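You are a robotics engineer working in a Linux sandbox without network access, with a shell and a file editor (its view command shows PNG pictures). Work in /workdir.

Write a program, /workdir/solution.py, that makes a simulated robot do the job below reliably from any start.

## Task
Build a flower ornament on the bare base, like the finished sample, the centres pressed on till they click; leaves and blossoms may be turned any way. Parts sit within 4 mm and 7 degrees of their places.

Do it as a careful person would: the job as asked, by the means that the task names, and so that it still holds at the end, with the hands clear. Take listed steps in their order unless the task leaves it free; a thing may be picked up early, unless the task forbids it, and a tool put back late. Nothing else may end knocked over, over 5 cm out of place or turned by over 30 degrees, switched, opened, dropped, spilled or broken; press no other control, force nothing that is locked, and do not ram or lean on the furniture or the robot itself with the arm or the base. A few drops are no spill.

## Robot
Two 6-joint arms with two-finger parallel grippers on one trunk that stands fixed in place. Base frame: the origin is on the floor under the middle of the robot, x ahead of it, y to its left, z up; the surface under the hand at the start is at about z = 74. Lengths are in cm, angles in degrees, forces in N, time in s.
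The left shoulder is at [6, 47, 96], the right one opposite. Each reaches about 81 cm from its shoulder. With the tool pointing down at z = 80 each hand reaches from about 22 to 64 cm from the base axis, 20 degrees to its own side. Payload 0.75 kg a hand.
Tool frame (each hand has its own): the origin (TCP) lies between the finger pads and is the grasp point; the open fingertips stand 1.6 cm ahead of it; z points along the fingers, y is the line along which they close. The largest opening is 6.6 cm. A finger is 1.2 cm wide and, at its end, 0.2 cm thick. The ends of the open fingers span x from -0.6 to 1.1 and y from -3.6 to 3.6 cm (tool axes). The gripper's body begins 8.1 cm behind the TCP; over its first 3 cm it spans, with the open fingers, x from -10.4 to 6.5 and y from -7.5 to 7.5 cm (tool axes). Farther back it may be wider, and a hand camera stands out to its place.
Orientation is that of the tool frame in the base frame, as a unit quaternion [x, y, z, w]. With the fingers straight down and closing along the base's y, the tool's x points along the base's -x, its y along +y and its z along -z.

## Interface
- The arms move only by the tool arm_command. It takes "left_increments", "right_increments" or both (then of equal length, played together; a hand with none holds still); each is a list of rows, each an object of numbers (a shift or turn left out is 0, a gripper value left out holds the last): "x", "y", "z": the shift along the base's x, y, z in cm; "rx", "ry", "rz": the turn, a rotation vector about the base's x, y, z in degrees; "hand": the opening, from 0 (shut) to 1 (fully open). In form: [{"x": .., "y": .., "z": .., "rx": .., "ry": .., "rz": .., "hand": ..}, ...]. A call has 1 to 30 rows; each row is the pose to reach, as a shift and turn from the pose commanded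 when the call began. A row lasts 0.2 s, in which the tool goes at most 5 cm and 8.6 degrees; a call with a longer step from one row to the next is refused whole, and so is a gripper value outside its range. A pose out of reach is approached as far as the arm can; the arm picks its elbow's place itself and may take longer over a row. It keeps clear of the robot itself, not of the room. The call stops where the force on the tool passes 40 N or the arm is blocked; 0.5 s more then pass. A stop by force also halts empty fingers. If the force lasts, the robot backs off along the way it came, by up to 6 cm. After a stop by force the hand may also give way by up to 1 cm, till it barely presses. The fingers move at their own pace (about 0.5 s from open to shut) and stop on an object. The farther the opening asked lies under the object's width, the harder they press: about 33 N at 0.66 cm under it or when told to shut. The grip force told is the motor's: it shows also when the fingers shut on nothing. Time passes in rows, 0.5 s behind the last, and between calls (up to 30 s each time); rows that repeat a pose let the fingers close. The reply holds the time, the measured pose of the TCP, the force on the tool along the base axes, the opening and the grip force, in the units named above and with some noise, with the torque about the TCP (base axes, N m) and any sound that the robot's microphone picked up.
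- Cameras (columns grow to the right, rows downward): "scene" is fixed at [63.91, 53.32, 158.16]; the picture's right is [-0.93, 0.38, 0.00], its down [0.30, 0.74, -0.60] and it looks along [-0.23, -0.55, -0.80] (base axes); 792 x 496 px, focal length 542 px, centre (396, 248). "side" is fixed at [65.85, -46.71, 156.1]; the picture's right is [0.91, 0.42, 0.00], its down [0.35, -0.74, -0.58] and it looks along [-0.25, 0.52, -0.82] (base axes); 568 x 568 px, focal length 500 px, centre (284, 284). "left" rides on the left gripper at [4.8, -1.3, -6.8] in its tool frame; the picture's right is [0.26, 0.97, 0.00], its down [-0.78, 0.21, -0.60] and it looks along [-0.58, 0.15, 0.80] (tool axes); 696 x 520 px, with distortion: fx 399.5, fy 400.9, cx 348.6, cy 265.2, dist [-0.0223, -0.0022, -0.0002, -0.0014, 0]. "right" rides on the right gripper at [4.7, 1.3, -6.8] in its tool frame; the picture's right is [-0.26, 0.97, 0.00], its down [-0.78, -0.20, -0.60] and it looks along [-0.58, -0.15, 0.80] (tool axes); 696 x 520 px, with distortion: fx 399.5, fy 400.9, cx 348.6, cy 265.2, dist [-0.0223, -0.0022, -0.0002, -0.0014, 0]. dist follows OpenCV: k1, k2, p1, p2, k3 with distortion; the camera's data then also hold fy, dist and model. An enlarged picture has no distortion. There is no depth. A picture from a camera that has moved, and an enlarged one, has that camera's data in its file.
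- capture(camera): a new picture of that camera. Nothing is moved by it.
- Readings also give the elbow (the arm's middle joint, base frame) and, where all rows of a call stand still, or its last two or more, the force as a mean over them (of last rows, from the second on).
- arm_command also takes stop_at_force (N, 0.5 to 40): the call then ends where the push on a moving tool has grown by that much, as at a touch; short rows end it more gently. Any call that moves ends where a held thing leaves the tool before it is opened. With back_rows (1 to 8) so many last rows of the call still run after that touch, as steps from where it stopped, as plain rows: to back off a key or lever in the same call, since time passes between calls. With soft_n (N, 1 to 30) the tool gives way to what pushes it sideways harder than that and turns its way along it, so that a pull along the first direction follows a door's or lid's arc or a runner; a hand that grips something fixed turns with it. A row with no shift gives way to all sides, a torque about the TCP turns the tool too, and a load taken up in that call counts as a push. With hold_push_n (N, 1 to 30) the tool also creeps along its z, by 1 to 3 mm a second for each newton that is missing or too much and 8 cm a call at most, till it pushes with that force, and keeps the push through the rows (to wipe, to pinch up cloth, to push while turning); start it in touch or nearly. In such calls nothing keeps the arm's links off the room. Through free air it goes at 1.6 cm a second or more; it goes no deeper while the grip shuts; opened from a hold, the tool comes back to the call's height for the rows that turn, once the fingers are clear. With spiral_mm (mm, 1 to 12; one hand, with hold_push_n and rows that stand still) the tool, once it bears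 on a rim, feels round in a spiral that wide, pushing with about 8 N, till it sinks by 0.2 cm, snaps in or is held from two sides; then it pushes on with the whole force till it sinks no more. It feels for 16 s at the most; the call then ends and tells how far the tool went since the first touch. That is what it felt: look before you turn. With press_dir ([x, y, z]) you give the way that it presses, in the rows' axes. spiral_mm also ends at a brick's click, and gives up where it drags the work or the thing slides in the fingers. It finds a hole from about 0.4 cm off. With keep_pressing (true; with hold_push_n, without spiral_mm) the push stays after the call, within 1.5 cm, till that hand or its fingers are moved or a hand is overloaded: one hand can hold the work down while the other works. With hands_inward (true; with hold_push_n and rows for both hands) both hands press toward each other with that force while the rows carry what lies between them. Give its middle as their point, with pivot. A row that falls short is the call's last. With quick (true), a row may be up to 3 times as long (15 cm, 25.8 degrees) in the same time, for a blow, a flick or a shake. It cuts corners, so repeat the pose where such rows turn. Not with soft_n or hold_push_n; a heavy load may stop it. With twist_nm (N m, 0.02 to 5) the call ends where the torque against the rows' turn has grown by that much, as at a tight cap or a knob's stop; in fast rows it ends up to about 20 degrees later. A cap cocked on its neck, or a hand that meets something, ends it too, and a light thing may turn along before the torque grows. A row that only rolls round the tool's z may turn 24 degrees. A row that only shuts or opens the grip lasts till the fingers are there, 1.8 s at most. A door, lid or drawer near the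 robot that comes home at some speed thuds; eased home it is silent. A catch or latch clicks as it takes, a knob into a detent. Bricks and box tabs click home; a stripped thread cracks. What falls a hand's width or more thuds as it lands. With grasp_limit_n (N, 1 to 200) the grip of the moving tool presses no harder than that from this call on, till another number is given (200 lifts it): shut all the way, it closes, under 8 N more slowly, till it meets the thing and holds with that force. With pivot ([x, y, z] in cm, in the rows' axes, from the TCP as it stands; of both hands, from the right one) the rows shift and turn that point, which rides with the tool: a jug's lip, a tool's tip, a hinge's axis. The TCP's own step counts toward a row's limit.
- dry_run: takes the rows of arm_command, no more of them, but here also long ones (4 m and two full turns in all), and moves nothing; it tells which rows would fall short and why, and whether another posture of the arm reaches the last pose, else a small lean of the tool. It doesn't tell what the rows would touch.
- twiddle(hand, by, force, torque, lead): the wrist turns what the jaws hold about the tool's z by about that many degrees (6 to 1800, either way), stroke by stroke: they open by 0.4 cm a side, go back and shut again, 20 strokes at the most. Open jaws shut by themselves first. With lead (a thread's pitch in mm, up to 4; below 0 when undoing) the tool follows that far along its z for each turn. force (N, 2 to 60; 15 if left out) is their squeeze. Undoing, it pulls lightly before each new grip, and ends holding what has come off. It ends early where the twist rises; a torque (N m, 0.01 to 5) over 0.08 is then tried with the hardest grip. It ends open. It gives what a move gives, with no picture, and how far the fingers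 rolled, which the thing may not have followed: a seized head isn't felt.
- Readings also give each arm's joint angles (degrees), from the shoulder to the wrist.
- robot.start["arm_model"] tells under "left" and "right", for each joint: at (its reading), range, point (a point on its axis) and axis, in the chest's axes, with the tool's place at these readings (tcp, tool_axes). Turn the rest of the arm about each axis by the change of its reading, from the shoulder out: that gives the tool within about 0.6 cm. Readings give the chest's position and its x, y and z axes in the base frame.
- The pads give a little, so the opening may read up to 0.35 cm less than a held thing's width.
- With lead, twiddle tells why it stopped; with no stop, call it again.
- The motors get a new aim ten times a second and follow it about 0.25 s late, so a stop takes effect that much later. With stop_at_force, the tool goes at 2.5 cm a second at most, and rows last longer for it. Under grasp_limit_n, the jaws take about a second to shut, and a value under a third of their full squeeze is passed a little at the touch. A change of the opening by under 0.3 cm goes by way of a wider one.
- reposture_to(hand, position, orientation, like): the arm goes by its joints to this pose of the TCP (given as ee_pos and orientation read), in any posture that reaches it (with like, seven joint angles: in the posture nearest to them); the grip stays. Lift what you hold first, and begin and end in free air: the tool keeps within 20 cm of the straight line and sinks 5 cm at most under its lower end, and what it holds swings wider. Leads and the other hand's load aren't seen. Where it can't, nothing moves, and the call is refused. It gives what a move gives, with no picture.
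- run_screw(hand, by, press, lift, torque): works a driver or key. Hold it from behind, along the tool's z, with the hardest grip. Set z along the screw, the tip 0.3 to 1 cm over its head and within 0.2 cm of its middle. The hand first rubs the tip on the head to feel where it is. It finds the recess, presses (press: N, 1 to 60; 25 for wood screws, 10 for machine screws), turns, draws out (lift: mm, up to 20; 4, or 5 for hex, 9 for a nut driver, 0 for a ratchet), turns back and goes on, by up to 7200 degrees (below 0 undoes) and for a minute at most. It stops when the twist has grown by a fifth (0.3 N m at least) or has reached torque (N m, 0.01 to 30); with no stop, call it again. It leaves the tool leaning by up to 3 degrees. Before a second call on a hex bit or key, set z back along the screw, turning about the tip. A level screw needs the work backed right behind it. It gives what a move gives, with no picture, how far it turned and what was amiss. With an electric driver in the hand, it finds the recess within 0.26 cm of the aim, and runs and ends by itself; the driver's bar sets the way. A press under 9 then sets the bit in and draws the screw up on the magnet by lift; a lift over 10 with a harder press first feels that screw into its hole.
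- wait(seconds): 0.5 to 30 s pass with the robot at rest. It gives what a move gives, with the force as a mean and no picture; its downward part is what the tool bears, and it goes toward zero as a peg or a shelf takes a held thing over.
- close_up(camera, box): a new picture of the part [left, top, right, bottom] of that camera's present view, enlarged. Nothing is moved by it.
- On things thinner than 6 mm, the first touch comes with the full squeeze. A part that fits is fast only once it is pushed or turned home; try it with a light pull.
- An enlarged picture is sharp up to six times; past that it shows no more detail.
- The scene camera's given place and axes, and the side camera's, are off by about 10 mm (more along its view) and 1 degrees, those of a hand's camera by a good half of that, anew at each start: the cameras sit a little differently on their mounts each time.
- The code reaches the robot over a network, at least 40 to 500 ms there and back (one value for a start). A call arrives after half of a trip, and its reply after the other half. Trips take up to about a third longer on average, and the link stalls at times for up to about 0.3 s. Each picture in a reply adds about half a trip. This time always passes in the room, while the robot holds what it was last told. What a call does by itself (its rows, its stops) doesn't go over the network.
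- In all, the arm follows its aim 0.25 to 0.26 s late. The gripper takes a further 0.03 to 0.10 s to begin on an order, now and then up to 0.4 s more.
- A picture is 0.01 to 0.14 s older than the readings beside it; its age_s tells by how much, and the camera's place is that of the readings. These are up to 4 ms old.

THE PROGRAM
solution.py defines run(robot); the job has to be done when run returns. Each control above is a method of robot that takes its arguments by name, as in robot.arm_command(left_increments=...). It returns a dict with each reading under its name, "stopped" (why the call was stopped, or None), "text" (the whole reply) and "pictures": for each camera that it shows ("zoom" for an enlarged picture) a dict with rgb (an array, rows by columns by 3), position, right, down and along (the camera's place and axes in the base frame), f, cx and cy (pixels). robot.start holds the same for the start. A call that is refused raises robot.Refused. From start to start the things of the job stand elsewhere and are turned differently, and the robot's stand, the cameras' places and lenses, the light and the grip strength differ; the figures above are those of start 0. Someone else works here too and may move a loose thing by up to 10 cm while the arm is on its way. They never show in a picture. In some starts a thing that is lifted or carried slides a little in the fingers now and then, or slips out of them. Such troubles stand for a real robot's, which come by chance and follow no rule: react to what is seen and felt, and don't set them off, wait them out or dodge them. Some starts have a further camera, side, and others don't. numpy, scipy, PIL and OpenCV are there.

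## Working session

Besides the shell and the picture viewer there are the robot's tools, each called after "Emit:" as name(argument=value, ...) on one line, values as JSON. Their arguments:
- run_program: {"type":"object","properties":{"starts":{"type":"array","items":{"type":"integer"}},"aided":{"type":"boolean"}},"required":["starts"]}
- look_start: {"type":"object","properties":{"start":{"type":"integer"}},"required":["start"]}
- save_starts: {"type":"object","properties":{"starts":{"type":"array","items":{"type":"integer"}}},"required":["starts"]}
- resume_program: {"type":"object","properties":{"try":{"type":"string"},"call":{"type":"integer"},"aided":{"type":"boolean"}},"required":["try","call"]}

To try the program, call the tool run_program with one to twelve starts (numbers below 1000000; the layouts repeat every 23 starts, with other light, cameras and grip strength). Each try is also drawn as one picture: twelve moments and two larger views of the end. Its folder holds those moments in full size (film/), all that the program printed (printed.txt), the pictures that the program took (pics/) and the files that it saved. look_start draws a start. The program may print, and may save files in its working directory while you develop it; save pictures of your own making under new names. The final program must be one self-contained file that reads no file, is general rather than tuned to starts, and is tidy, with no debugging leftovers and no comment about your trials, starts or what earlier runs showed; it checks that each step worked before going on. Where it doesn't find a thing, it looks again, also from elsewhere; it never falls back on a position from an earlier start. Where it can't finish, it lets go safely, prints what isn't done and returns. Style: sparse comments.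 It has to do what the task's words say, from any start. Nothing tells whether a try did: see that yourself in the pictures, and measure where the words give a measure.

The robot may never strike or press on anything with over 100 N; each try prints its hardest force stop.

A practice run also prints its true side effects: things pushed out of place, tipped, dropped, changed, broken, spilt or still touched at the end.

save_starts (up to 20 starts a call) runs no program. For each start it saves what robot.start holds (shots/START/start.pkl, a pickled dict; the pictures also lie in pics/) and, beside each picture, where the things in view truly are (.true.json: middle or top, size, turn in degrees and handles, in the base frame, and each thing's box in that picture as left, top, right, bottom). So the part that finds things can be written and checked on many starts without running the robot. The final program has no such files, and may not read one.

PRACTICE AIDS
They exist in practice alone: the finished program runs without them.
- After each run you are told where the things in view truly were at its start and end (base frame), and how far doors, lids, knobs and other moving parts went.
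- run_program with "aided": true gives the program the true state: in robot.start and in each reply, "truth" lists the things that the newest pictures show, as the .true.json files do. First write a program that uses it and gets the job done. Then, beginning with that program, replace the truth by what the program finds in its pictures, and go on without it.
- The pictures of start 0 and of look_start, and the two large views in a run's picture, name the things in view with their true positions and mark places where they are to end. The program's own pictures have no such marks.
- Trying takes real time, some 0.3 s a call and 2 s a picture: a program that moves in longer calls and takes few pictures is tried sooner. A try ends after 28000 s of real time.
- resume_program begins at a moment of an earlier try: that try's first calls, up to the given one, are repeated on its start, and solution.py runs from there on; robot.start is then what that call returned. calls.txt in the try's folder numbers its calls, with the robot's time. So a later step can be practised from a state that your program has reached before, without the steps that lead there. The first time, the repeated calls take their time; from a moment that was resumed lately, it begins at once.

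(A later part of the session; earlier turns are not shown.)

```bash
cd /workdir && sed -n 392,586p runs/035_start124/log.txt | cut -c1-230
```

```text
[361 602] MOVE the 13.6 cm stem [45.78 13.73 74.8 ] -0.83 right (72, 0.0, 0.0) 55 to the 13.6 cm stem 
[364 609]   locate stem [45.62 13.84 74.77] -0.00 0.96 21.27 0.75 lean 0.24 anchor [-0.25 -0.02 -0.18]
[366 612]   locate stem [45.58 13.76 74.77] -0.00 0.91 13.84 0.46 lean 0.18 anchor [-0.27 -0.02 -0.19]
[367 615]   land [0.13 0.02 0.14] [-0.1   0.11 -0.48 -0.47  0.4   0.01] [-0.8 -1.   1.6]
[368 618]   land [ 0.02 -0.04 -0.09] [-0.15  0.19 -0.63 -0.67  0.64  0.14] [-0.3  0.2  1.9]
[368 618]   at part [ 0.02 -0.04 -0.09]
[371 621]   hold 1.05 [-0.04  0.02 -0.    0.17 -0.45  0.3 ] [0.89]
[374 629]   hold 1.05 [-0.05 -0.12 -0.01 -0.54  0.33  0.86] [0.71 0.66 0.63 0.58]
[375 629]   sight right [ 0.72 14.88] 0.00 [0.] [0.] False off [-0.37  0.04  4.17] hand [0. 0. 0. 0. 0. 0.] lean [0. 0.]
[377 634]   sight left [ 0.89 23.1 ] 7.44 [0.93] [31.07] True off [-0.08  0.34  4.21] hand [ 0.05  0.31  0.    1.71 -0.18  0.49] lean [0. 0.]
[379 640]   sight left [1.   1.25] 1.25 [0.96] [18.24] True off [-0.23  0.14  4.3 ] hand [ 0.04  0.28  0.01  1.78 -0.19 -0.01] lean [0. 0.]
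[381 643]   sight left [0. 0.] 0.00 [0.95] [19.46] False off [-0.23  0.14  4.3 ] hand [ 0.04  0.28  0.01  1.78 -0.19 -0.01] lean [0. 0.]
[382 646]   dip 0.65 [ 0.16 -0.08  0.64] trim [0.07 0.13 0.01] [-0.3  0.4  1.9]
[383 646]   sight left [0. 0.] 0.00 [0.96] [19.03] False off [ 0.16 -0.08  2.74] hand [0. 0. 0. 0. 0. 0.] lean [0. 0.]
[386 649]   hold 1.05 [ 0.   -0.17  0.   -1.   -0.15  0.47] [0.72 0.67 0.66 0.6 ]
[387 649]   sight right [ 0.74 15.01] 0.00 [0.] [0.] False off [ 0.1  -0.16  3.62] hand [0. 0. 0. 0. 0. 0.] lean [0. 0.]
[389 654]   sight left [ 1.   20.25] 7.54 [0.97] [28.26] True off [0.26 0.04 3.8 ] hand [ 0.02  0.19  0.02  1.06 -0.05 -1.27] lean [0. 0.]
[391 659]   sight left [1.   1.92] 1.92 [0.97] [17.17] True off [ 0.1  -0.08  3.88] hand [ 0.02  0.18  0.03  1.16 -0.14 -0.99] lean [0. 0.]
[393 664]   sight left [ 0.92 21.14] 6.45 [0.87] [31.7] True off [ 0.06 -0.11  3.92] hand [-0.05  0.08  0.04  0.52  0.29 -0.55] lean [0. 0.]
[394 667]   dip 0.65 [0.02 0.08 0.79] trim [-0.07  0.02 -0.12] [0.4 0.  1.3]
[395 667]   sight left [ 1.   20.71] 7.79 [0.72] [29.94] True off [0.46 0.35 2.69] hand [ 0.19  0.2   0.01  0.96 -0.93 -0.85] lean [0. 0.]
[396 670]   dip 0.50 [-0.01  0.02  0.69] trim [-0.08  0.02 -0.23] [1.2 0.3 0.9]
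[397 672]   dip -0.50 [ 0.11 -0.05 -0.03] trim [-0.08  0.02 -0.23] [-0.8 -0.5  4.1]
[398 675]   stir [ 0.23  0.11 -0.08] [-2.2 -4.   5.6]
[399 678]   dip 0.60 [ 0.08 -0.11  0.39] trim [-0.02  0.06 -0.11] [ 0.3 -0.2  0.6]
[400 678]   sight left [ 0.97 20.93] 7.78 [0.82] [29.19] True off [-0.06 -0.23  2.51] hand [ 0.05 -0.    0.01  0.01 -0.27 -1.1 ] lean [0. 0.]
[401 680]   dip 0.50 [-0.01 -0.02  0.53] trim [-0.01  0.05 -0.13] [0.1 0.1 0.8]
[402 682]   dip -0.50 [-0.07  0.03 -0.07] trim [-0.01  0.05 -0.13] [-1.9 -0.9  3.8]
[403 686]   stir [ 0.11  0.21 -0.11] [-1.6 -3.3  5.5]
[404 688]   dip 0.60 [-0.13 -0.07  0.79] trim [ 0.02 -0.02 -0.23] [0.5 0.6 1.1]
[405 688]   sight left [ 0.97 21.3 ] 7.84 [0.82] [30.02] True off [-0.16 -0.18  2.93] hand [ 0.02 -0.12  0.02 -0.67 -0.16 -1.08] lean [0. 0.]
[406 691]   dip 0.50 [ 0.09 -0.01  0.38] trim [ 0.03  0.03 -0.17] [0.8 0.  1.6]
[407 693]   dip -0.50 [ 0.04  0.14 -0.07] trim [ 0.03  0.03 -0.17] [-1.  -1.5  7. ]
[408 696]   stir [ 0.33  0.47 -0.12] [-0.1 -3.7  6. ]
[409 699]   dip 0.60 [0.11 0.09 0.57] trim [-0.02  0.09 -0.15] [0.5 0.3 0.3]
[410 699]   sight left [ 0.98 21.21] 7.76 [0.67] [30.09] True off [ 0.26 -0.08  2.69] hand [ 0.09 -0.13  0.02 -0.73 -0.41 -0.55] lean [0. 0.]
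[411 701]   dip 0.50 [-0.04  0.09  0.47] trim [-0.07  0.07 -0.13] [0.5 0.1 1.5]
[412 704]   dip -0.50 [-0.03  0.18 -0.09] trim [-0.07  0.07 -0.13] [-1.   0.9  6.2]
[413 707]   stir [ 0.07  0.31 -0.13] [-1.  -3.7  5. ]
[414 709]   dip 0.60 [-0.11 -0.    0.65] trim [-0.07  0.01 -0.16] [ 0.4 -0.3 -0.1]
[415 709]   sight left [ 0.98 21.13] 7.86 [0.64] [29.76] True off [-0.02 -0.06  2.81] hand [ 0.06 -0.05  0.03 -0.29 -0.17 -0.52] lean [0. 0.]
[416 712]   dip 0.50 [-0.   -0.12  0.58] trim [-0.    0.01 -0.2 ] [0.9 0.7 0.3]
[417 714]   dip -0.50 [ 0.1  -0.09 -0.05] trim [-0.    0.01 -0.2 ] [-2.6  0.   5.8]
[418 718]   stir [ 0.41  0.35 -0.14] [-0.1 -2.6  4.9]
[419 720]   dip 0.60 [ 0.15 -0.07  0.39] trim [ 0.04  0.09 -0.09] [ 0.9 -0.2  1.1]
[420 720]   sight left [ 0.96 20.69] 7.57 [0.62] [29.39] True off [ 0.19 -0.38  2.53] hand [ 0.15 -0.16  0.03 -0.8  -0.76 -0.66] lean [0. 0.]
[421 722]   dip 0.50 [-0.13  0.09  0.64] trim [-0.01  0.02 -0.16] [0.6 1.4 0.7]
[422 725]   dip -0.50 [ 0.13  0.26 -0.12] trim [-0.01  0.02 -0.16] [0.2 0.4 4.4]
[423 728]   stir [ 0.39  0.52 -0.24] [-0.5 -2.7  6.2]
[424 730]   dip 0.60 [-0.08  0.07  0.65] trim [-0.05 -0.02 -0.19] [ 0.4 -0.4  1. ]
[425 730]   sight left [ 0.97 20.65] 7.81 [0.67] [29.51] True off [ 0.12 -0.15  2.79] hand [ 0.19 -0.21  0.03 -1.17 -0.92 -0.16] lean [0. 0.]
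[426 733]   dip 0.50 [0.05 0.04 0.45] trim [-0.07  0.01 -0.16] [-0.5 -0.3  0.1]
[427 736]   dip -0.50 [-0.05 -0.07 -0.2 ] trim [-0.07  0.01 -0.16] [-0.3 -1.4  3.3]
[428 739]   stir [ 0.26  0.24 -0.35] [-0.7 -3.5  4.4]
[429 741]   dip -1.55 [ 0.26  0.61 -0.42] trim [-0.07  0.01 -0.16] [-0.9 -2.7  9.1]
[430 742]   ! right None heard: thud 2.56
[433 744]   inspect 0.02 21.90 0.56 lean [0.56 0.79] [0. 0.] [ 0.    9.64  0.03 21.9 ]
[435 744]   inspect 0.00 20.44 -0.01 lean [ 0.12 -0.32] [0. 0.] [ 0.    9.5   0.01 20.44  0.   12.42  0.   13.23]
[435 744] FAILED the 13.6 cm stem did not stay on its seat
[452 772]   stem [40.   13.75 74.  ] 13.60 [39.98 13.21] 0.76 4
[452 772]   stem [40.   13.75 74.  ] 15.60 [39.93 14.03] 0.96 4
[452 772]   spot the 13.6 cm stem [ 64.17 -16.07  74.9 ] -61.60 89.82 5.32 0.41
[452 772]   spot the 13.6 cm stem [ 87.53 -13.75  75.73] -55.08 101.32 5.26 0.25
[452 772]   spot the 13.6 cm stem [ 79.53 -27.12  73.57] -60.40 102.33 4.80 0.33
[452 772]   spot the 13.6 cm stem [ 73.89 -26.89  74.51] -86.06 90.89 4.28 0.25
[452 772]   spot the 13.6 cm stem [ 64.06 -15.93  74.98] 123.61 91.53 4.45 0.32
[452 772]   spot the 13.6 cm stem [ 44.14 -26.81  76.03] 67.30 83.22 4.17 0.19
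[452 772]   spot the 13.6 cm stem [ 60.83 -11.92  74.6 ] 134.54 85.49 9.50 0.25
[452 772]   spot the 13.6 cm stem [96.96  5.77 75.07] -86.96 85.66 6.44 0.15
[452 772]   spot the 13.6 cm stem [ 64.5  -16.07  74.14] -50.97 86.43 11.81 0.86
[453 780] NO WAY the 13.6 cm stem [array([ 60.54, -10.55,  73.71])]
[453 780] MOVE the 15.6 cm stem [39.93 14.03 74.9 ] -0.70 right (60, 0.0, 0.0) 38 to the 15.6 cm stem raking
[455 786]   locate stem [39.9  13.72 74.88] -0.00 0.98 21.54 0.68 lean 0.12 anchor [-0.14  0.01 -0.13]
[457 789]   locate stem [39.93 13.79 74.88] -0.00 0.96 14.93 0.46 lean 0.08 anchor [-0.19  0.01 -0.21]
[458 792]   land [0.07 0.19 0.27] [-0.09  0.42 -1.25  0.58  0.84 -0.5 ] [-0.4  0.   1. ]
[459 794]   land [-0.04 -0.04 -0.03] [-0.12  0.43 -1.3   0.76  1.   -0.79] [0.1 0.5 0.8]
[459 794]   at part [-0.04 -0.04 -0.03]
[462 798]   hold 1.06 [-0.05 -0.03 -0.07 -0.33  0.35  0.4 ] [0.94]
[464 804]   hold 1.06 [ 0.01  0.    0.    0.04 -0.07  0.27] [0.79 0.74 0.73 0.67]
[465 804]   locate stem [ 60.2  -10.76  74.57] -51.23 0.91 27.93 0.91 lean 86.17 anchor [-0.16 -0.   -0.31]
[465 804]   stroke -2.48 [-0.17 -4.5  -0.  ] 65.73
[467 808]   hold 1.06 [-0.05 -0.03 -0.02 -0.14  0.26  0.01] [0.72 0.67 0.65 0.61]
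[468 808]   sight right [ 0.77 15.94] 0.00 [0.] [0.] False off [-0.6   0.01  3.89] hand [0. 0. 0. 0. 0. 0.] lean [0. 0.]
[470 812]   sight left [ 0.96 24.92] 6.92 [0.96] [29.73] True off [-0.47  0.3   3.9 ] hand [ 0.25  0.    0.    0.01 -1.13 -0.48] lean [0. 0.]
[472 817]   sight left [0.79 3.26] 2.58 [0.96] [12.34] True off [-0.5   0.28  3.89] hand [ 0.21  0.02 -0.    0.12 -0.94 -0.43] lean [0. 0.]
[473 820]   dip 0.65 [0.33 0.01 0.49] trim [-0.    0.28  0.13] [-0.6 -1.4  1.1]
[474 820]   sight left [0.89 4.69] 4.18 [0.96] [12.41] True off [0.15 0.02 2.86] hand [-0.03  0.1   0.05  0.4   0.17  0.38] lean [0. 0.]
[475 822]   dip 0.50 [0.28 0.44 0.63] trim [-0.24  0.45  0.06] [-0.2  0.1  1.3]
[476 825]   dip -0.50 [ 0.   -0.02 -0.3 ] trim [-0.24  0.45  0.06] [1.5 0.3 1.6]
[477 826]   dip -1.50 [-0.   -0.03 -1.41] trim [-0.24  0.45  0.06] [-0.8  0.3  1.7]
[478 828]   dip -2.35 [-0.04  0.04 -2.11] trim [-0.24  0.45  0.06] [ 0.1 -1.1  3.1]
[482 831]   inspect 1.00 13.14 -0.05 lean [-0.46 -0.06] [0. 0.] [ 1.   13.14  1.    4.79]
[482 831] MOVE the 13.6 cm stem [ 60.2  -10.76  74.57] -3.16 right (24, 0.0, 0.0) 84 to the 13.6 cm stem 
[484 836]   locate stem [ 59.91 -10.64  75.29] 115.43 0.97 18.74 0.67 lean 91.02 anchor [-0.02 -0.01  0.01]
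[486 839]   locate stem [ 59.93 -10.65  75.09] 110.48 0.89 17.37 0.56 lean 90.67 anchor [-0.02 -0.01 -0.  ]
[487 842]   land [0.2  0.2  0.31] [ 0.    0.01 -0.37  0.35 -0.13 -0.4 ] [-2.1 -2.2  1.3]
[488 844]   land [-0.55 -0.2  -0.82] [-0.01  0.01  0.42  0.44 -0.19 -0.39] [0.3 0.3 0.5]
[489 846]   land [-0.02 -0.06  0.14] [-0.02 -0.32  1.    0.47 -0.57 -0.42] [-5.7 -2.9  1.7]
[490 849]   land [-0.03 -0.07  0.19] [-0.03 -0.59  1.35  0.48 -0.7  -0.49] [-4.5 -1.4  1. ]
[491 851]   land [0.22 0.03 0.3 ] [-0.06 -0.49  0.89  0.44 -0.47 -0.57] [-4.1 -2.5  0.9]
[492 853]   land [-0.   -0.09 -0.21] [-0.08 -0.36  0.8   0.37 -0.43 -0.59] [-3.5 -1.1  0.8]
[492 853]   at part [-0.   -0.09 -0.21]
[494 857] FAILED the 13.6 cm stem is not in the fingers
[510 882]   spot the 13.6 cm stem [ 87.4  -13.46  76.61] -59.21 92.85 5.30 0.22
[510 882]   spot the 13.6 cm stem [ 79.62 -27.26  73.48] -60.44 102.38 4.79 0.33
[510 882]   spot the 13.6 cm stem [ 64.   -15.18  75.08] -50.39 88.54 5.37 0.31
[510 882]   spot the 13.6 cm stem [ 73.95 -26.42  73.84] 90.95 94.61 4.28 0.23
[510 882]   spot the 13.6 cm stem [ 62.23 -10.24  76.77] 125.17 73.85 4.59 0.29
[510 882]   spot the 13.6 cm stem [ 44.75 -26.86  75.52] 67.26 112.51 4.16 0.20
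[510 882]   spot the 13.6 cm stem [ 64.41 -15.75  74.59] -49.71 88.80 11.90 0.86
[512 890] NO WAY the 13.6 cm stem [array([ 59.66, -10.88,  74.43])]
[512 890] MOVE the 15.6 cm stem [51.05 -2.31 74.9 ] -0.02 right (60, 0.0, 0.0) 38 to the 15.6 cm stem raking
[514 895]   locate stem [50.88 -2.28 74.89] -24.76 0.98 22.66 0.71 lean 0.41 anchor [-0.09 -0.01 -0.09]
[516 898]   locate stem [50.88 -2.28 74.89] -24.76 0.92 15.77 0.46 lean 0.32 anchor [-0.1  -0.01 -0.11]
[517 901]   land [-0.07 -0.04 -0.18] [-0.06  0.05  0.11  0.47 -0.01 -0.44] [-0.7 -0.2  1.9]
[518 903]   land [ 0.07 -0.14 -0.02] [-0.12  0.03  0.15  0.37  0.04 -0.55] [-1.1  1.2  1.2]
[518 903]   at part [ 0.07 -0.14 -0.02]
[521 907]   hold 1.04 [-0.01  0.07 -0.05  0.01  0.16 -0.35] [0.66 0.6  0.59 0.53]
[523 912]   hold 1.04 [-0.01 -0.02 -0.01 -0.14  0.06  0.32] [0.79 0.74 0.72 0.67]
[524 912]   locate stem [ 59.81 -10.56  74.57] -47.80 0.90 29.02 0.90 lean 86.50 anchor [-0.25 -0.   -0.5 ]
[524 912]   stroke -0.26 [-1.29 -4.31 -0.  ] 66.31
[526 917]   land [-0.99  0.05 -1.4 ] [ 0.32  0.82  0.09  0.19  0.76 -0.13] [-0.4 -0.6  9.3]
[527 920]   land [-1.7  -0.45 -2.93] [ 0.54  1.9   0.51  0.14  1.46 -0.11] [-0.2 -0.6 18.1]
[530 925]   hold 1.04 [-0.29 -0.7   0.04 -2.99  1.22  1.16] [0.77 0.72 0.7  0.67]
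[531 925]   locate stem [ 59.78 -10.79  74.57] -47.83 0.91 28.40 0.91 lean 86.03 anchor [-0.15  0.   -0.29]
[531 925]   stroke -0.73 [-0.15 -4.5  -0.  ] 66.11
[533 931]   land [-0.04  0.41 -0.27] [ 0.2   0.59 -0.71  0.54  0.29 -0.77] [1.2 0.4 1.6]
[534 933]   land [-0.66 -0.39 -0.94] [ 0.25  0.76 -0.29  0.31  0.5  -0.68] [-3.2 -2.3  6.2]
[537 938]   hold 1.04 [-0.3  -0.38  0.02 -1.66  1.34  0.43] [0.75 0.7  0.68 0.61]
[538 938]   locate stem [ 59.78 -10.77  74.57] -47.82 0.90 26.87 0.89 lean 86.16 anchor [-0.18 -0.   -0.36]
[538 938]   stroke -1.03 [-0.15 -4.5  -0.  ] 66.14
[540 944]   land [-0.24  0.29 -0.16] [ 0.29  0.26 -0.37  0.21  0.46 -0.64] [-0.4  0.4  1. ]
[541 947]   land [-0.48 -0.1  -1.06] [ 0.35  0.71 -0.23  0.2   0.49 -0.55] [-1.7 -0.3  6.6]
[544 952]   hold 1.04 [-0.18 -0.35 -0.01 -1.6   0.85  0.54] [0.81 0.76 0.76 0.73]
[545 952]   locate stem [ 59.78 -10.67  74.57] -47.81 0.92 26.86 0.91 lean 86.30 anchor [-0.19 -0.   -0.39]
[545 952]   stroke -1.27 [-0.14 -4.5  -0.  ] 66.20
[547 958]   land [-0.82 -0.3  -1.29] [ 0.17  0.28  1.12 -0.28 -0.24 -0.01] [-1.7 -1.2  5. ]
[548 961]   land [-1.72 -0.72 -2.82] [ 0.15  1.04  2.    0.32  0.26 -0.36] [ 1.2  0.  15.1]
[551 966]   hold 1.04 [-0.36 -0.67  0.01 -3.01  1.64  2.12] [0.81 0.76 0.76 0.71]
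[552 966]   locate stem [ 59.83 -10.75  74.57] -47.82 0.93 25.62 0.87 lean 86.19 anchor [-0.2  0.  -0.4]
[552 966]   stroke -1.38 [-0.15 -4.5  -0.  ] 66.19
[554 973]   land [-0.27 -0.1  -0.27] [ 0.09 -0.03  0.43  0.21 -0.16 -0.36] [-1.1 -1.5  1.2]
[555 976]   land [-0.82 -0.16 -1.44] [ 0.15  0.44  0.89 -0.04 -0.25  0.02] [-4.6 -2.5  7.3]
[558 982]   hold 1.04 [-0.59 -0.63  0.03 -3.11  2.86 -0.76] [0.88]
[559 982]   locate stem [ 59.92 -10.55  74.56] -48.17 0.89 22.06 0.72 lean 84.56 anchor [-0.21 -0.   -0.72]
[559 982]   stroke -1.45 [-0.14 -4.5  -0.  ] 66.18
[561 988]   land [-0.02 -0.03 -0.12] [-0.04  0.09 -0.12 -0.04  0.23  0.17] [-3.5 -1.2  0.7]
[562 991]   land [-0.73 -0.66 -1.67] [-0.04  0.6   0.32  0.54  0.42 -0.47] [-3.8 -2.9  8. ]
[565 997]   hold 1.04 [-0.5  -0.69  0.04 -3.36  2.41 -0.3 ] [0.86]
[566 997]   locate stem [ 60.14 -10.4   74.56] -48.28 0.91 22.27 0.74 lean 84.25 anchor [-0.2   0.   -0.72]
[566 997]   stroke 0.03 [-1.3  -4.31 -0.  ] 66.35
[568 1002]   hold 1.04 [-0.31 -0.44  0.02 -2.06  1.54  0.12] [0.86]
[569 1002]   sight right [ 0.84 14.56] 0.00 [0.] [0.] False off [-0.09 -0.7   3.69] hand [0. 0. 0. 0. 0. 0.] lean [0. 0.]
[570 1002]   sight scene [ 0.97 20.37] 3.33 [0.98] [34.74] True off [-0.08 -0.6   4.02] hand [ 0.   -0.    0.05 -0.08  0.   -1.86] lean [0. 0.]
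[572 1007]   sight left [ 0.87 26.54] 7.57 [0.97] [25.75] True off [ 0.04 -0.56  3.85] hand [-0.09 -0.    0.02 -0.06  0.58 -3.54] lean [0. 0.]
[573 1010]   dip 0.65 [0.   0.11 0.88] trim [-0.1   0.01 -0.2 ] [-0.1  0.5  1. ]
[574 1010]   sight scene [ 0.95 17.5 ] 1.04 [0.9] [31.43] True off [-0.1   0.15  3.12] hand [ 0.09  0.05  0.05  0.16 -0.34  1.98] lean [0. 0.]
[575 1010]   sight left [ 0.83 24.59] 7.53 [0.96] [23.75] True off [-0.08  0.17  3.07] hand [ 0.04  0.07  0.04  0.24 -0.01  0.79] lean [0. 0.]
[576 1013]   dip 0.50 [ 0.37 -0.07  0.02] trim [-0.06  0.21  0.07] [-2.3 -3.5  1.4]
[577 1015]   dip -0.50 [-0.17  0.16 -0.02] trim [-0.06  0.21  0.07] [-1.1 -0.8  3.6]
[578 1019]   stir [-0.14  0.25 -0.04] [-1.8 -3.4  5. ]
[579 1021]   dip 0.60 [-0.24 -0.01  0.63] trim [-0.06  0.08  0.05] [-0.8 -2.3 -0.1]
[580 1021]   sight scene [ 0.95 17.51] 1.85 [0.91] [29.27] True off [-0.32 -0.16  2.81] hand [-0.05 -0.08  0.05 -0.47  0.34  1.69] lean [0. 0.]
[581 1021]   sight left [ 0.78 24.33] 7.46 [0.93] [23.08] True off [-0.37 -0.18  2.81] hand [-0.12 -0.07  0.05 -0.41  0.67  1.88] lean [0. 0.]
[582 1024]   dip 0.50 [-0.25  0.13  0.75] trim [-0.13 -0.06 -0.09] [1.1 0.6 0.8]
[583 1026]   dip -0.50 [0.08 0.15 0.03] trim [-0.13 -0.06 -0.09] [0.3 0.3 4.8]
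[584 1030]   stir [0.03 0.2  0.  ] [-2.2 -3.8  5.2]
[585 1032]   dip 0.60 [-0.03  0.04  0.6 ] trim [-0.16 -0.07 -0.09] [ 1.1 -0.2  0.5]
[586 1032]   sight scene [ 0.95 18.  ] 1.62 [0.9] [29.07] True off [ 0.02 -0.    2.73] hand [ 0.04 -0.05  0.04 -0.28 -0.11  2.16] lean [0. 0.]
[587 1032]   sight left [ 0.76 23.64] 7.51 [0.97] [23.43] True off [0.02 0.   2.72] hand [ 0.02 -0.04  0.04 -0.25 -0.02  1.36] lean [0. 0.]
[588 1035]   dip 0.50 [ 0.19 -0.11  0.4 ] trim [-0.09  0.03 -0.03] [-0.4 -1.1  1.1]
[589 1038]   dip -0.50 [-0.1  -0.04 -0.23] trim [-0.09  0.03 -0.03] [-0.1 -1.1  0.6]
[590 1041]   stir [ 0.16 -0.33 -1.42] [-1.2 -2.8 -1. ]
[591 1042]   dip -2.35 [-0.05 -0.16 -2.18] trim [-0.09  0.03 -0.03] [-2.8 -5.4  5. ]
[595 1046]   inspect 0.81 27.51 -0.10 lean [-0.46  0.33] [0. 0.] [ 0.91 12.1   0.76 27.51]
[595 1046] MOVE the 13.6 cm stem [ 60.14 -10.4   74.56] -3.74 right (36, 0.0, 0.0) 76 to the 13.6 cm stem 
[598 1058]   locate stem [ 59.66 -10.68  75.08] -40.70 0.97 19.97 0.71 lean 89.47 anchor [-0.    0.02  0.  ]
[600 1061]   locate stem [ 59.69 -10.68  74.84] -41.57 0.86 18.46 0.58 lean 89.47 anchor [-0.    0.03 -0.02]
[601 1064]   land [-0.2   0.03 -0.18] [ 0.14 -0.25  0.69 -0.19 -0.33  0.37] [-3.1 -2.1  1.4]
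[602 1066]   land [ 0.    0.01 -0.02] [ 0.1  -0.36  1.06  0.28 -0.66 -0.24] [-6.5 -2.2  3.4]
[602 1066]   at part [ 0.    0.01 -0.02]
[605 1070]   hold 1.05 [ 0.11  0.04  0.   -0.84 -0.01  0.06] [0.97]
[607 1076]   hold 1.04 [ 0.12  0.12  0.01  0.51 -0.38 -0.03] [0.7  0.65 0.61 0.57]
[608 1076]   sight right [ 0.66 13.96] 0.00 [0.] [0.] False off [-0.02  0.47  4.08] hand [0. 0. 0. 0. 0. 0.] lean [0. 0.]
[610 1079]   sight left [ 0.92 25.87] 7.42 [0.98] [27.38] True off [0.05 0.84 4.09] hand [ 0.25 -0.    0.    0.04 -1.33 -1.27] lean [0. 0.]
[612 1085]   sight left [0. 0.] 0.00 [0.96] [15.05] False off [0.05 0.84 4.09] hand [ 0.25 -0.    0.    0.04 -1.33 -1.27] lean [0. 0.]
[614 1090]   sight left [ 1.   26.26] 7.12 [0.95] [22.78] True off [-0.06  0.56  4.04] hand [ 0.11  0.05 -0.    0.23 -0.67  1.47] lean [0. 0.]
[615 1092]   dip 0.65 [-0.21  0.22  0.86] trim [-0.19 -0.17 -0.18] [-1.6 -1.1  2.1]
[616 1092]   sight left [ 1.   24.72] 6.97 [0.98] [21.58] True off [-0.14  0.43  3.1 ] hand [ 0.1  -0.05  0.02 -0.32 -0.48  0.46] lean [0. 0.]
[617 1095]   dip 0.50 [ 0.02 -0.05  0.5 ] trim [-0.17 -0.16 -0.18] [-1.8 -1.4  1.7]
[618 1097]   dip -0.50 [-0.09  0.18 -0.07] trim [-0.17 -0.16 -0.18] [-0.8 -1.7  3.3]
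[619 1101]   stir [ 0.13 -0.06 -0.68] [-0.4 -3.1  0.8]
[620 1102]   dip -1.88 [-0.04  0.15 -1.79] trim [-0.17 -0.16 -0.18] [-2.9 -2.4  1.9]
[621 1104]   dip -2.35 [-0.04  0.21 -2.  ] trim [-0.17 -0.16 -0.18] [-1.1 -1.7  2.2]
[625 1107]   inspect 0.91 20.72 -0.08 lean [-0.4   0.36] [0. 0.] [ 0.72  9.44  0.99 20.72]
```

```bash
cd /workdir && cat src/55_bench.py
```

```text
# ---------------------------------------------------------------- what is on the table

SURE = 0.8
KIT = {**{("blossom", colour, None): 1 for _, _, colour in FLOWERS}, **{("heart", colour, None): 1 for _, colour in HEARTS},
       ("leaf", "green", None): len(FLOWERS), ("centre", "yellow", None): len(FLOWERS), **{("stem", "green", n): 1 for n in LENGTHS}}


class Bench:
    """The cameras, the arms, and all that is known of the things on the table."""

    def __init__(self, robot):
        self.robot, self.lenses = robot, robot.start["pictures"]
        self.arms = [Arm(robot, hand) for hand in HANDS]
        self.gain = {name: white_balance(picture) for name, picture in self.lenses.items()}
        self.fixed = {name: Body(camera_pose(p), doubt(1.2, 1.2)) for name, p in self.lenses.items() if name not in HANDS}
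        self.lookouts = {arm: lookouts(arm) for arm in self.arms}
        self.base, self.rack, self.stand = None, None, Body(pose([0, 0, 77.3]), shape=STAND)
        self.pegs, self.sample, self.parts, self.slots = [], [], [], {}
        # spots examined in this search; places where a close look found nothing; where parts fell; where one was missed last
        self.tried, self.misses, self.falls, self.last_seen = [], [], [], None
        self.setbacks = []

    def other(self, arm):
        return self.arms[arm is self.arms[0]]

    def loose(self):
        return [part for part in self.parts if part.parent is None]

    def things(self):
        return [body for body in (self.stand, self.base, self.rack) if body] + self.pegs + self.sample + self.parts

    def remote(self, part):
        """Whether a part lies so far off that the arms have to stretch for it, if they reach it at all."""
        return all(flat(part.middle - arm.kin.shoulder) > arm.kin.upper + arm.kin.fore + arm.kin.hand / 2 for arm in self.arms)

    def setback(self, part, arm, tool):
        """How much it counts against this pose of the tool that like ones have failed on the part."""
        return sum(0.9 * np.exp(-(angle_between(tool[:3, 1], then[:3, 1]) / 18) ** 2) for sort, who, then in self.setbacks
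                   if sort == part.sort and who is arm and flat(tool[:3, 3] - then[:3, 3]) < 3.5)

    def look(self, eye, points=None):
        """A view from an arm or from a fixed camera, enlarged on these points."""
        riding = isinstance(eye, Arm)
        name = eye.hand if riding else eye
        lens = self.lenses[name]
        size = np.array(lens["rgb"].shape[1::-1])
        low, width = np.zeros(2), size
        if points is not None:
            local = apply(inverse(eye.T @ eye.mount if riding else self.fixed[eye].T), points)
            uv = [lens["cx"], lens["cy"]] + lens["f"] * local[:, :2] / np.maximum(local[:, 2:], 1)
            uv = np.clip(uv, 0, size)
            width = np.clip((np.ptp(uv, axis=0) / size).max(), 1 / 6, 1) * size
            low = np.clip((uv.min(0) + uv.max(0) - width) / 2, 0, size - width)
        picture = self.robot.close_up(camera=name, box=[int(v) for v in (*low, *(low + width))])["pictures"]["zoom"]
        blockers = self.blockers()
        return View(picture, Body(eye.mount, None, eye.frame) if riding else self.fixed[eye], self.gain[name], blockers)

    def blockers(self):
        arms = [body for arm in self.arms for body in arm.bodies()]
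        return arms + [Twin(body) if any(body is arm.held for arm in self.arms) else body for body in self.things()]

    # moving

    def room(self, arm, opening=None, without=(), alone=False, other_also_at=(), finished=False):
        other, bodies = self.other(arm), self.things() + (ornament(self.base.T)[1:] if finished else [])
        bodies = [body for body in bodies if body is not arm.held and body not in without]
        balls = np.zeros((0, 4)) if alone else np.vstack([arm_balls(other, q, 1.0) for q in (other.joints, *other_also_at)])
        load = None if arm.held is None or arm.held in without else arm.held.shape.balls.copy()
        if load is not None:
            load[:, :3] = apply(arm.held.local, load[:, :3])
        return Room(arm, bodies, balls, arm.opening if opening is None else opening, load)

    def go(self, arm, joints, opening=None, rest=0):
        """Follows a free way to a posture, and a new one from wherever the arm falls short; tells whether it got there."""
        for _ in range(3):
            way = self.room(arm, max(arm.opening, opening or 0)).route(arm.joints, joints)
            if way is None:
                break
            with contextlib.suppress(FellShort):
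                arm.follow([q for via in way for q in (via, via)] + [joints], opening, rest)
                return True
        return False

    def travel(self, arm, joints, opening=None):
        """Takes an arm to a posture, clear of all things; the other arm makes way if it has to."""
        self.make_way(arm, [joints])
        if not self.go(arm, joints, opening, rest=2):
            self.park(self.other(arm))
            if not self.go(arm, joints, opening, rest=2):
                raise Failed(f"there is no free way for the {arm.hand} arm")

    def make_way(self, arm, postures):
        """Parks the other arm if it stands near one of these postures."""
        other = self.other(arm)
        mine, others = np.vstack([arm_balls(arm, q, 0) for q in postures]), arm_balls(other, other.joints, 0)
        if (np.linalg.norm(mine[:, None, :3] - others[:, :3], axis=2) - mine[:, 3:] - others[:, 3]).min() < 2.5:
            self.park(other)

    def park(self, arm):
        home = rest_posture(arm)
        if np.abs(arm.joints - home).max() > 0.15 and not self.go(arm, home):
            raise Failed(f"there is no free way back for the {arm.hand} arm")

    # finding the base, and learning the arms' errors from it

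    def fit_slab(self, eye, guess):
        """A slab of the base's size, fitted to an enlarged view."""
        view = self.look(eye, apply(guess, BASE.cloud * [1.3, 1.8, 1]))
        view.camera, view.blockers = Body(view.camera.T), []
        slab = Body(guess, doubt((2, 2, 0.05 if self.base else 1), (0.2, 0.2, 6) if self.base else (1.2, 1.2, 6)), None, BASE, "clay")
        scan(view, slab, 3, range(-9, 10, 3))
        fit([(view, slab)], (1, 0.6, 0.4, 0.25, 0.15))
        return view, slab

    def find_base(self, views):
        """Tells the bare base from the sample by its flowers, and its front from its back by its holes."""
        about, slabs = pose(R=yawed(180)), []
        for eye, wide in views:
            for guess in slab_guesses(wide):
                view, slab = self.fit_slab(eye, guess)
                flowers, T = max(((bloom(wide, T), T) for T in (slab.T, slab.T @ about)), key=lambda pair: pair[0])
                if flowers < 0.3:
                    slab.local = slab.prior = max(slab.T, slab.T @ about, key=lambda T: hole_darkness(view, T))
                    fit([(view, slab)], (0.25, 0.15, 0.1))
                    T = slab.T
                share, length = agreement(view, slab)
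                slabs.append((share * min(length, 80), flowers, on_table(T)))
                log("slab", eye if isinstance(eye, str) else eye.hand, T[:3, 3], heading(T[:3, 0]), share, length, flowers)  #D
        slabs.sort(key=lambda slab: -slab[0])
        sample = next((T for score, flowers, T in slabs if flowers >= 0.3 and score > 12), None)
        if sample is not None:
            self.sample = ornament(sample)
        bare = [T for score, flowers, T in slabs if flowers < 0.3 and score > 32
                and (sample is None or flat(T[:3, 3] - sample[:3, 3]) > 9)]
        return bare[0] if bare else None

    def check_base(self):
        """Finds the base again if it no longer is where it was."""
        found = []
        for name in self.fixed:
            near = [T for T in slab_guesses(self.look(name)) if flat(T[:3, 3] - self.base.T[:3, 3]) < 13]
            for T in near:
                view, slab = self.fit_slab(name, T if T[:3, 0] @ self.base.T[:3, 0] > 0 else T @ pose(R=yawed(180)))
                found.append((np.prod(agreement(view, slab)) - np.prod(agreement(view, self.base)), on_table(slab.T)))
        log("check base", [(gain, difference(self.base.T, T)) for gain, T in found])  #D
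        for gain, T in sorted(found, key=lambda pair: -pair[0])[:1]:
            if gain > 20 and np.abs(apply(T, BASE.cloud) - apply(self.base.T, BASE.cloud)).max() > 0.6:
                self.set_base(T)

    def set_base(self, T):
        if self.base is None:
            self.base = Body(T, None, None, BASE, "clay")
            self.pegs = [Body(pose([*peg, BASE_TOP]), None, self.base, PEG, "wood") for peg, _ in HEARTS]
        self.base.local, self.base.prior = T.copy(), T.copy()

    def register(self, view, covariance, radius):
        """Fits the view's camera to the base; tells whether the base was well seen."""
        camera, view.camera = view.camera, Body(view.camera.T, covariance)
        base = Body(self.base.T, None, None, BASE, "clay")
        blockers, view.blockers = view.blockers, [b for b in view.blockers if b is not self.base]
        if camera.parent:
            view.blockers = [Body(inverse(camera.local), None, view.camera, b.shape) for b in blockers if b.parent is camera.parent]
        scan(view, base, radius)
        fit([(view, base)], (1.2, 0.8, 0.5, 0.3, 0.15, 0.08, 0.05))
        share, length = agreement(view, base)
        log("  register", share, length)  #D
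        view.blockers = blockers
        if share < 0.6 or length < 25:
            view.camera = camera
        return view.camera is not camera

    def calibrate(self):
        """Shows the base to each hand camera from many postures; gives those views."""
        calibration, views = Calibration(self.arms, self.base.T), []
        for arm in self.arms:
            pictures, good = [], 0
            for joints in base_lookouts(self.lookouts[arm], self.base.T):
                self.travel(arm, joints)
                view = self.look(arm)
                pictures.append(view.picture)
                views.append((view, arm, arm.read, arm.q))
                if self.register(view, doubt(2, 4), 6 if good < 3 else 2.5):
                    calibration.add_view(arm, view.camera)
                    good += 1
                view.cache.clear()
                if len(pictures) % 4 == 0:
                    share, camera = fit_fingers(arm, pictures, arm.opening)
                    log("  fingers", share)  #D
                    if share > 0.5:
                        calibration.add_fingers(arm, camera)
                if good:
                    calibration.solve()
                    self.set_base(calibration.base)
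                if good >= 7 and len(pictures) % 4 == 0 and arm in calibration.fingers:
                    break
            log("fix", np.degrees(arm.fix[:10]), arm.fix[10:13], np.degrees(arm.fix[13:]))  #D
            self.park(arm)
            if good < 4:
                raise Failed(f"the {arm.hand} camera did not make out the base")
        for view, arm, read, q in views:
            frame = Body(arm.true(read, q))
            view.camera, view.blockers = Body(arm.mount, None, frame), [Body(np.eye(4), None, frame, gripper(arm.opening))]
        return [view for view, *_ in views]

    # finding the loose parts

    def floor(self, place):
        """The height of what a part would lie on at a place; None on the sample."""
        if self.sample and covers(self.sample[0], place, 0.5):
            return None
        return TABLE + BASE_TOP * any(covers(block, place) for block in (self.base, self.rack) if block)

    def has_fallen(self, sort, place):
        return any(what == sort and (sort[0] == "stem" or flat(where - place) < 30) for what, where in self.falls)

    def rivals(self, sort, place):
        """The known parts that a find at a place would have to be instead of."""
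        return [p for p in self.loose() if flat(p.middle - place) < 1.6 + 0.5 * p.shape.radius
                and (p.sort == sort or not (p.length or self.has_fallen(sort, place)))]

    def lacking(self, least=SURE):
        """The sorts of the kit that are not all known as surely as this."""
        known = [p.sort for p in self.parts if p.score > least or p.parent]
        return [sort for sort, count in KIT.items() if count > known.count(sort)]

    def plain(self, view):
        """The view with its camera held fast, and only the arms and the tall things in its way."""
        view = copy.copy(view)
        view.camera = Body(view.camera.T)
        low = [p for p in self.loose() if not p.length or p.fallen]
        view.blockers = [b for b in view.blockers if b.shape.balls.size == 0] + [b for b in self.things() if b not in low]
        return view

    def poses_at(self, view, sort, spot):
        """How a part that shows at a spot may lie: flat on the table or, after a fall, anyhow and on the base or the rack too."""
        kind, _, length = sort
        shape, fallen, uv = SHAPES[length or kind], self.has_fallen(sort, spot[:3, 3]), view.project(spot[:3, 3] + 0.7 * UP)[0]
        poses = []
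        for R, level in itertools.product(attitudes(kind), (TABLE, TABLE + BASE_TOP)) if fallen else [(np.eye(3), TABLE)]:
            R = spot[:3, :3] @ R
            middle = view.on_plane(uv, apply(resting(shape, level * UP, R), shape.middle)[2])
            if self.floor(middle) == level and not hidden(view, None, middle[None])[0]:
                poses.append(resting(shape, np.r_[middle[:2], level], R))
        return poses

    def examine(self, view, sort, poses):
        part = recognise(view, sort, poses)
        part.score *= 0.75 ** sum(what == sort and flat(where - part.middle) < 1 for what, where in self.misses)
        part.fallen = self.has_fallen(sort, part.middle)
        return part

    def detect(self, view):
        """Adds the lacking parts that a view shows lying."""
        view = self.plain(view)
        for sort in self.lacking():
            for spot in spots_of(view, *sort) if sort[0] != "stem" or sort in dict(self.falls) else ():
                place = spot[:3, 3]
                px = view.f / view.project(place)[1]
                tried = sum(what == sort and flat(where - place) < 1.5 and px < 1.4 * then for what, where, then in self.tried)
                poses = self.poses_at(view, sort, spot) if tried < 3 and all(p.score <= SURE for p in self.rivals(sort, place)) else []
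                if poses:
                    self.tried.append((sort, place, px))
                    part = self.examine(view, sort, poses)
                    near = self.rivals(sort, part.middle)
                    if part.score > max([0.5] + [p.score for p in near]):
                        self.parts = [p for p in self.parts if p not in near] + [part]
        view.cache.clear()

    def confirm(self):
        """Takes a closer look at the doubtful parts, and drops those that are more than the kit has."""
        for part in [p for p in self.loose() if not p.length and p.score <= SURE and p.sort in self.lacking()]:
            place, scores = part.middle, []
            for eye in self.fixed:
                if part.score <= SURE and not hidden(View(self.lenses[eye], self.fixed[eye], 1, self.blockers()), part, place[None])[0]:
                    view = self.plain(self.look(eye, place + corners(-4 * np.ones(3), 4 * np.ones(3))))
                    closer = self.examine(view, part.sort, [part.T])
                    show("confirm", view, [closer])  #D
                    scores.append(closer.score)
                    part.score = max(scores)
        for sort, count in KIT.items():
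            ranked = sorted((p for p in self.parts if p.sort == sort), key=lambda p: -p.score - bool(p.parent))
            self.parts = [p for p in self.parts if p not in ranked[count:] and (p.score > 0.4 or p.parent)]

    def detect_stems(self, views):
        """Adds the stems that the views show standing, in the rack or in the base."""
        lengths = [n for n in LENGTHS if not any(p.length == n and p.parent for p in self.parts)]
        found = []
        for spot in stem_spots(views):
            if self.floor(spot) is None or any(p.length and p.parent and flat(p.T[:3, 3] - spot) < 2.5 for p in self.parts):
                continue
            best = [copy.copy(view) for view in views_round(views, spot)]
            for view in best:
                view.camera = Body(view.camera.T, doubt(0.1, 0.1))
                view.blockers = [Body(pose(spot), shape=SOCKET), self.base] + [b for b in view.blockers if b.shape.balls.size == 0]
            for length in lengths if best else ():
                stem = Part("stem", "green", length, pose(spot + FOOT * UP))
                fit([(view, stem) for view in best], (0.5, 0.3, 0.2, 0.1))
                stem.score = sum(mean_agreement(best, stem, around)[0] for around in (None, apply(stem.T, length * UP))) / 2
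                log("  stem", spot, length, stem.T[:2, 3], stem.score, len(best))  #D
                found += [stem] * (stem.score > 0.45)
            for view in best:
                view.cache.clear()
        stems, known = [], [p for p in self.loose() if p.length]
        for stem in sorted(found, key=lambda s: -s.score) + known:
            if not any(p.length == stem.length or flat(p.middle - stem.middle) < 2.5 for p in stems):
                stems.append(stem)
        self.parts = [p for p in self.parts if p not in known] + stems
        self.place_rack([p for p in stems if p in found and not covers(self.base, p.middle)])

    def find_stems(self, views):
        """Where these views leave a stem in doubt, the hands look at it from more sides."""
        self.detect_stems(views)
        doubtful = [p.T[:3, 3] for p in self.loose() if p.length and not p.fallen and p.score < SURE]
        if doubtful:
            place, options = np.mean(doubtful, 0), []
            for arm in self.arms:
                room = self.room(arm, alone=True)
                for joints, camera in self.lookouts[arm]:
                    seen, far = in_sight(camera, place + corners(np.array([-3, -3, 2]), np.array([3, 3, 15])))
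                    if seen.all() and room.clearance(joints) > 3:
                        options.append((1 / far.mean(), heading(place - camera[:3, 3]), (arm, joints)))
            for arm, joints in varied(options, 4):
                self.travel(arm, joints)
                views = views + [self.look(arm)]
            self.detect_stems(views)

    def place_rack(self, stems):
        """The rack is known by the stems that stand in it."""
        places = np.reshape([p.T[:3, 3] for p in stems], (-1, 3))
        shifts = [apply(inverse(self.rack.T), p.T[:3, 3]) - self.slots[p.length] for p in stems if p.length in self.slots]
        if len(stems) > max(1, len(self.slots)) or len(stems) == len(LENGTHS):
            along = heading(places[0] - max(places, key=lambda p: flat(p - places[0])))
            self.rack = Body(on_table(pose(places.mean(0), yawed(along))), shape=RACK)
            self.slots = {p.length: apply(inverse(self.rack.T), p.T[:3, 3]) for p in stems}
        elif len(shifts) > 1 and np.ptp(shifts, axis=0).max() < 2:
            self.rack.local = on_table(self.rack.T @ pose(np.mean(shifts, 0)))

    def tiles(self, near):
        """Enlarged views that together cover the table, as far as the fixed cameras see it."""
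        for x, y in sorted(itertools.product((32, 61), (-28, 0, 28)), key=lambda tile: flat(tile - near[:2])):
            for name in self.fixed:
                yield self.look(name, np.array([(x + i * 18, y + j * 17.5, TABLE) for i in (-1, 1) for j in (-1, 1)]))

    def sweep(self, near):
        """Views of the hand cameras that cover the table twice over, beginning around a place."""
        spots = table_grid(2.5, 72).reshape(-1, 3) + UP
        spots = spots[np.abs(spots[:, 1]) < 44]
        worth = 0.15 + np.exp(-(np.linalg.norm(spots - near, axis=1) / 14) ** 2)
        options = [(arm, joints, *in_sight(camera, spots)) for arm in self.arms for joints, camera in self.lookouts[arm]]
        for _ in range(16):
            gains = [worth @ (seen * ramp(far, 55, 32)) for _, _, seen, far in options]
            arm, joints, seen, far = options.pop(int(np.argmax(gains)))
            if self.room(arm, alone=True).clearance(joints) > 3:
                self.travel(arm, joints)
                view = self.look(arm)
                worth[seen & (far < 45) & ~hidden(view, None, spots)] *= 0.2
                yield view

    def search(self, near, found):
        """Looks over the table, with the fixed cameras and then from the hands, till what is wanted is found."""
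        self.tried = []
        for arm in self.arms:
            self.park(arm)
        if any(kind == "stem" for kind, _, _ in self.lacking(0)):
            views = [self.look(name) for name in self.fixed] + list(itertools.islice(self.sweep(near), 6))
            self.find_stems(views)
            for view in views:
                self.detect(view)
        for view in () if found() else itertools.chain(self.tiles(near), self.sweep(near)):
            self.detect(view)
            if found():
                break
        for arm in self.arms:
            self.park(arm)
        self.confirm()

    def complete(self):
        return not self.lacking(0) and all(kind == "stem" for kind, _, _ in self.lacking(0.7))

    def survey(self):
        for arm in self.arms:
            self.park(arm)
        self.base, self.parts, self.tried = None, [], []
        wide = [(name, self.look(name)) for name in self.fixed]
        T = self.find_base(wide)
        for arm in self.arms * 2:
            if T is None:
                self.travel(arm, base_lookouts(self.lookouts[arm], pose([50, 0, TABLE]))[1 + len(wide)])
                wide.append((arm, self.look(arm)))
                T = self.find_base(wide[-1:])
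                self.park(arm)
        if T is None:
            raise Failed("the bare base was not found")
        self.set_base(T)
        views = self.calibrate()
        for name in self.fixed:
            view = self.look(name, apply(self.base.T, BASE.cloud * [1.4, 2, 1]))
            if self.register(view, doubt(1.2, 1.2), 5):
                self.fixed[name].local = view.camera.T
        self.find_stems(views + [view for eye, view in wide if eye in self.fixed])
        for view in views:
            self.detect(view)
        for arm in self.arms:
            self.park(arm)
        self.confirm()
        if not self.complete():
            self.search(self.base.T[:3, 3], self.complete)


def ornament(T):
    """The bodies of a finished ornament at this pose."""
    bodies = [Body(T, shape=BASE)] + [Body(T @ pose([*peg, BASE_TOP]), shape=SHAPES["heart"]) for peg, _ in HEARTS]
    for hole, length, _ in FLOWERS:
        bodies.append(Body(T @ pose([*hole, FOOT]), shape=SHAPES[length]))
        bodies += [Body(T @ pose([*hole, FOOT + length - down]), shape=SHAPES[kind])
                   for kind, down in (("blossom", COLLAR), ("blossom", SHOULDER), ("centre", SHOULDER - BLOSSOM_HEIGHT))]
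    return bodies


def lookouts(arm):
    """Postures high over the table, each with its camera's pose."""
    found = []
    for far, side, height, tilt, turned in itertools.product(range(26, 70, 8), range(-10, 101, 12), (97, 104),
                                                             (-20, 0, 20, 40), (-35, 0, 35)):
        azimuth = arm.kin.side * side
        place = arm.kin.shoulder * [1, 1, 0] + far * toward(azimuth) + height * UP
        if place[0] < 18 or place[0] > 60 or abs(place[1]) > 45:
            continue
        T = pose(place, tool_axes(azimuth + turned, tilt))
        joints = arm.kin.solve(T)
        if ease(arm.kin, joints) > -1.2:
            found.append((joints, T @ arm.mount))
    return found


def in_sight(camera, points):
    """Which points a hand camera shows, clear of its own hand, and how far off they are."""
    local = apply(inverse(camera), points)
    x, y = (local[..., k] / np.maximum(local[..., 2], 0.1) for k in (0, 1))
    return (np.abs(x) < 0.82) & (y > -0.6) & (y < 0.1), np.linalg.norm(local, axis=-1)


def base_lookouts(postures, base):
    """Postures that show the base and differ as much as they can, in batches of four that are quick to visit."""
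    points, pool = apply(base, BASE.cloud), []
    for joints, camera in postures:
        seen, far = in_sight(camera, points)
        if seen.mean() > 0.7 and far.mean() < 46:
            pool.append(joints)
    chosen = [min(pool, key=lambda q: np.abs(q - np.mean(pool, 0)).sum())]
    while len(chosen) < 12:
        chosen.append(max(pool, key=lambda q: min(np.linalg.norm((q - c) * [2, 2, 2, 1, 1, 0.5]) for c in chosen)))
    tour = chosen[:1]
    for batch in (chosen[1:8], chosen[8:]):
        while batch:
            tour.append(batch.pop(int(np.argmin([np.abs(q - tour[-1]).max() for q in batch]))))
    return tour
```

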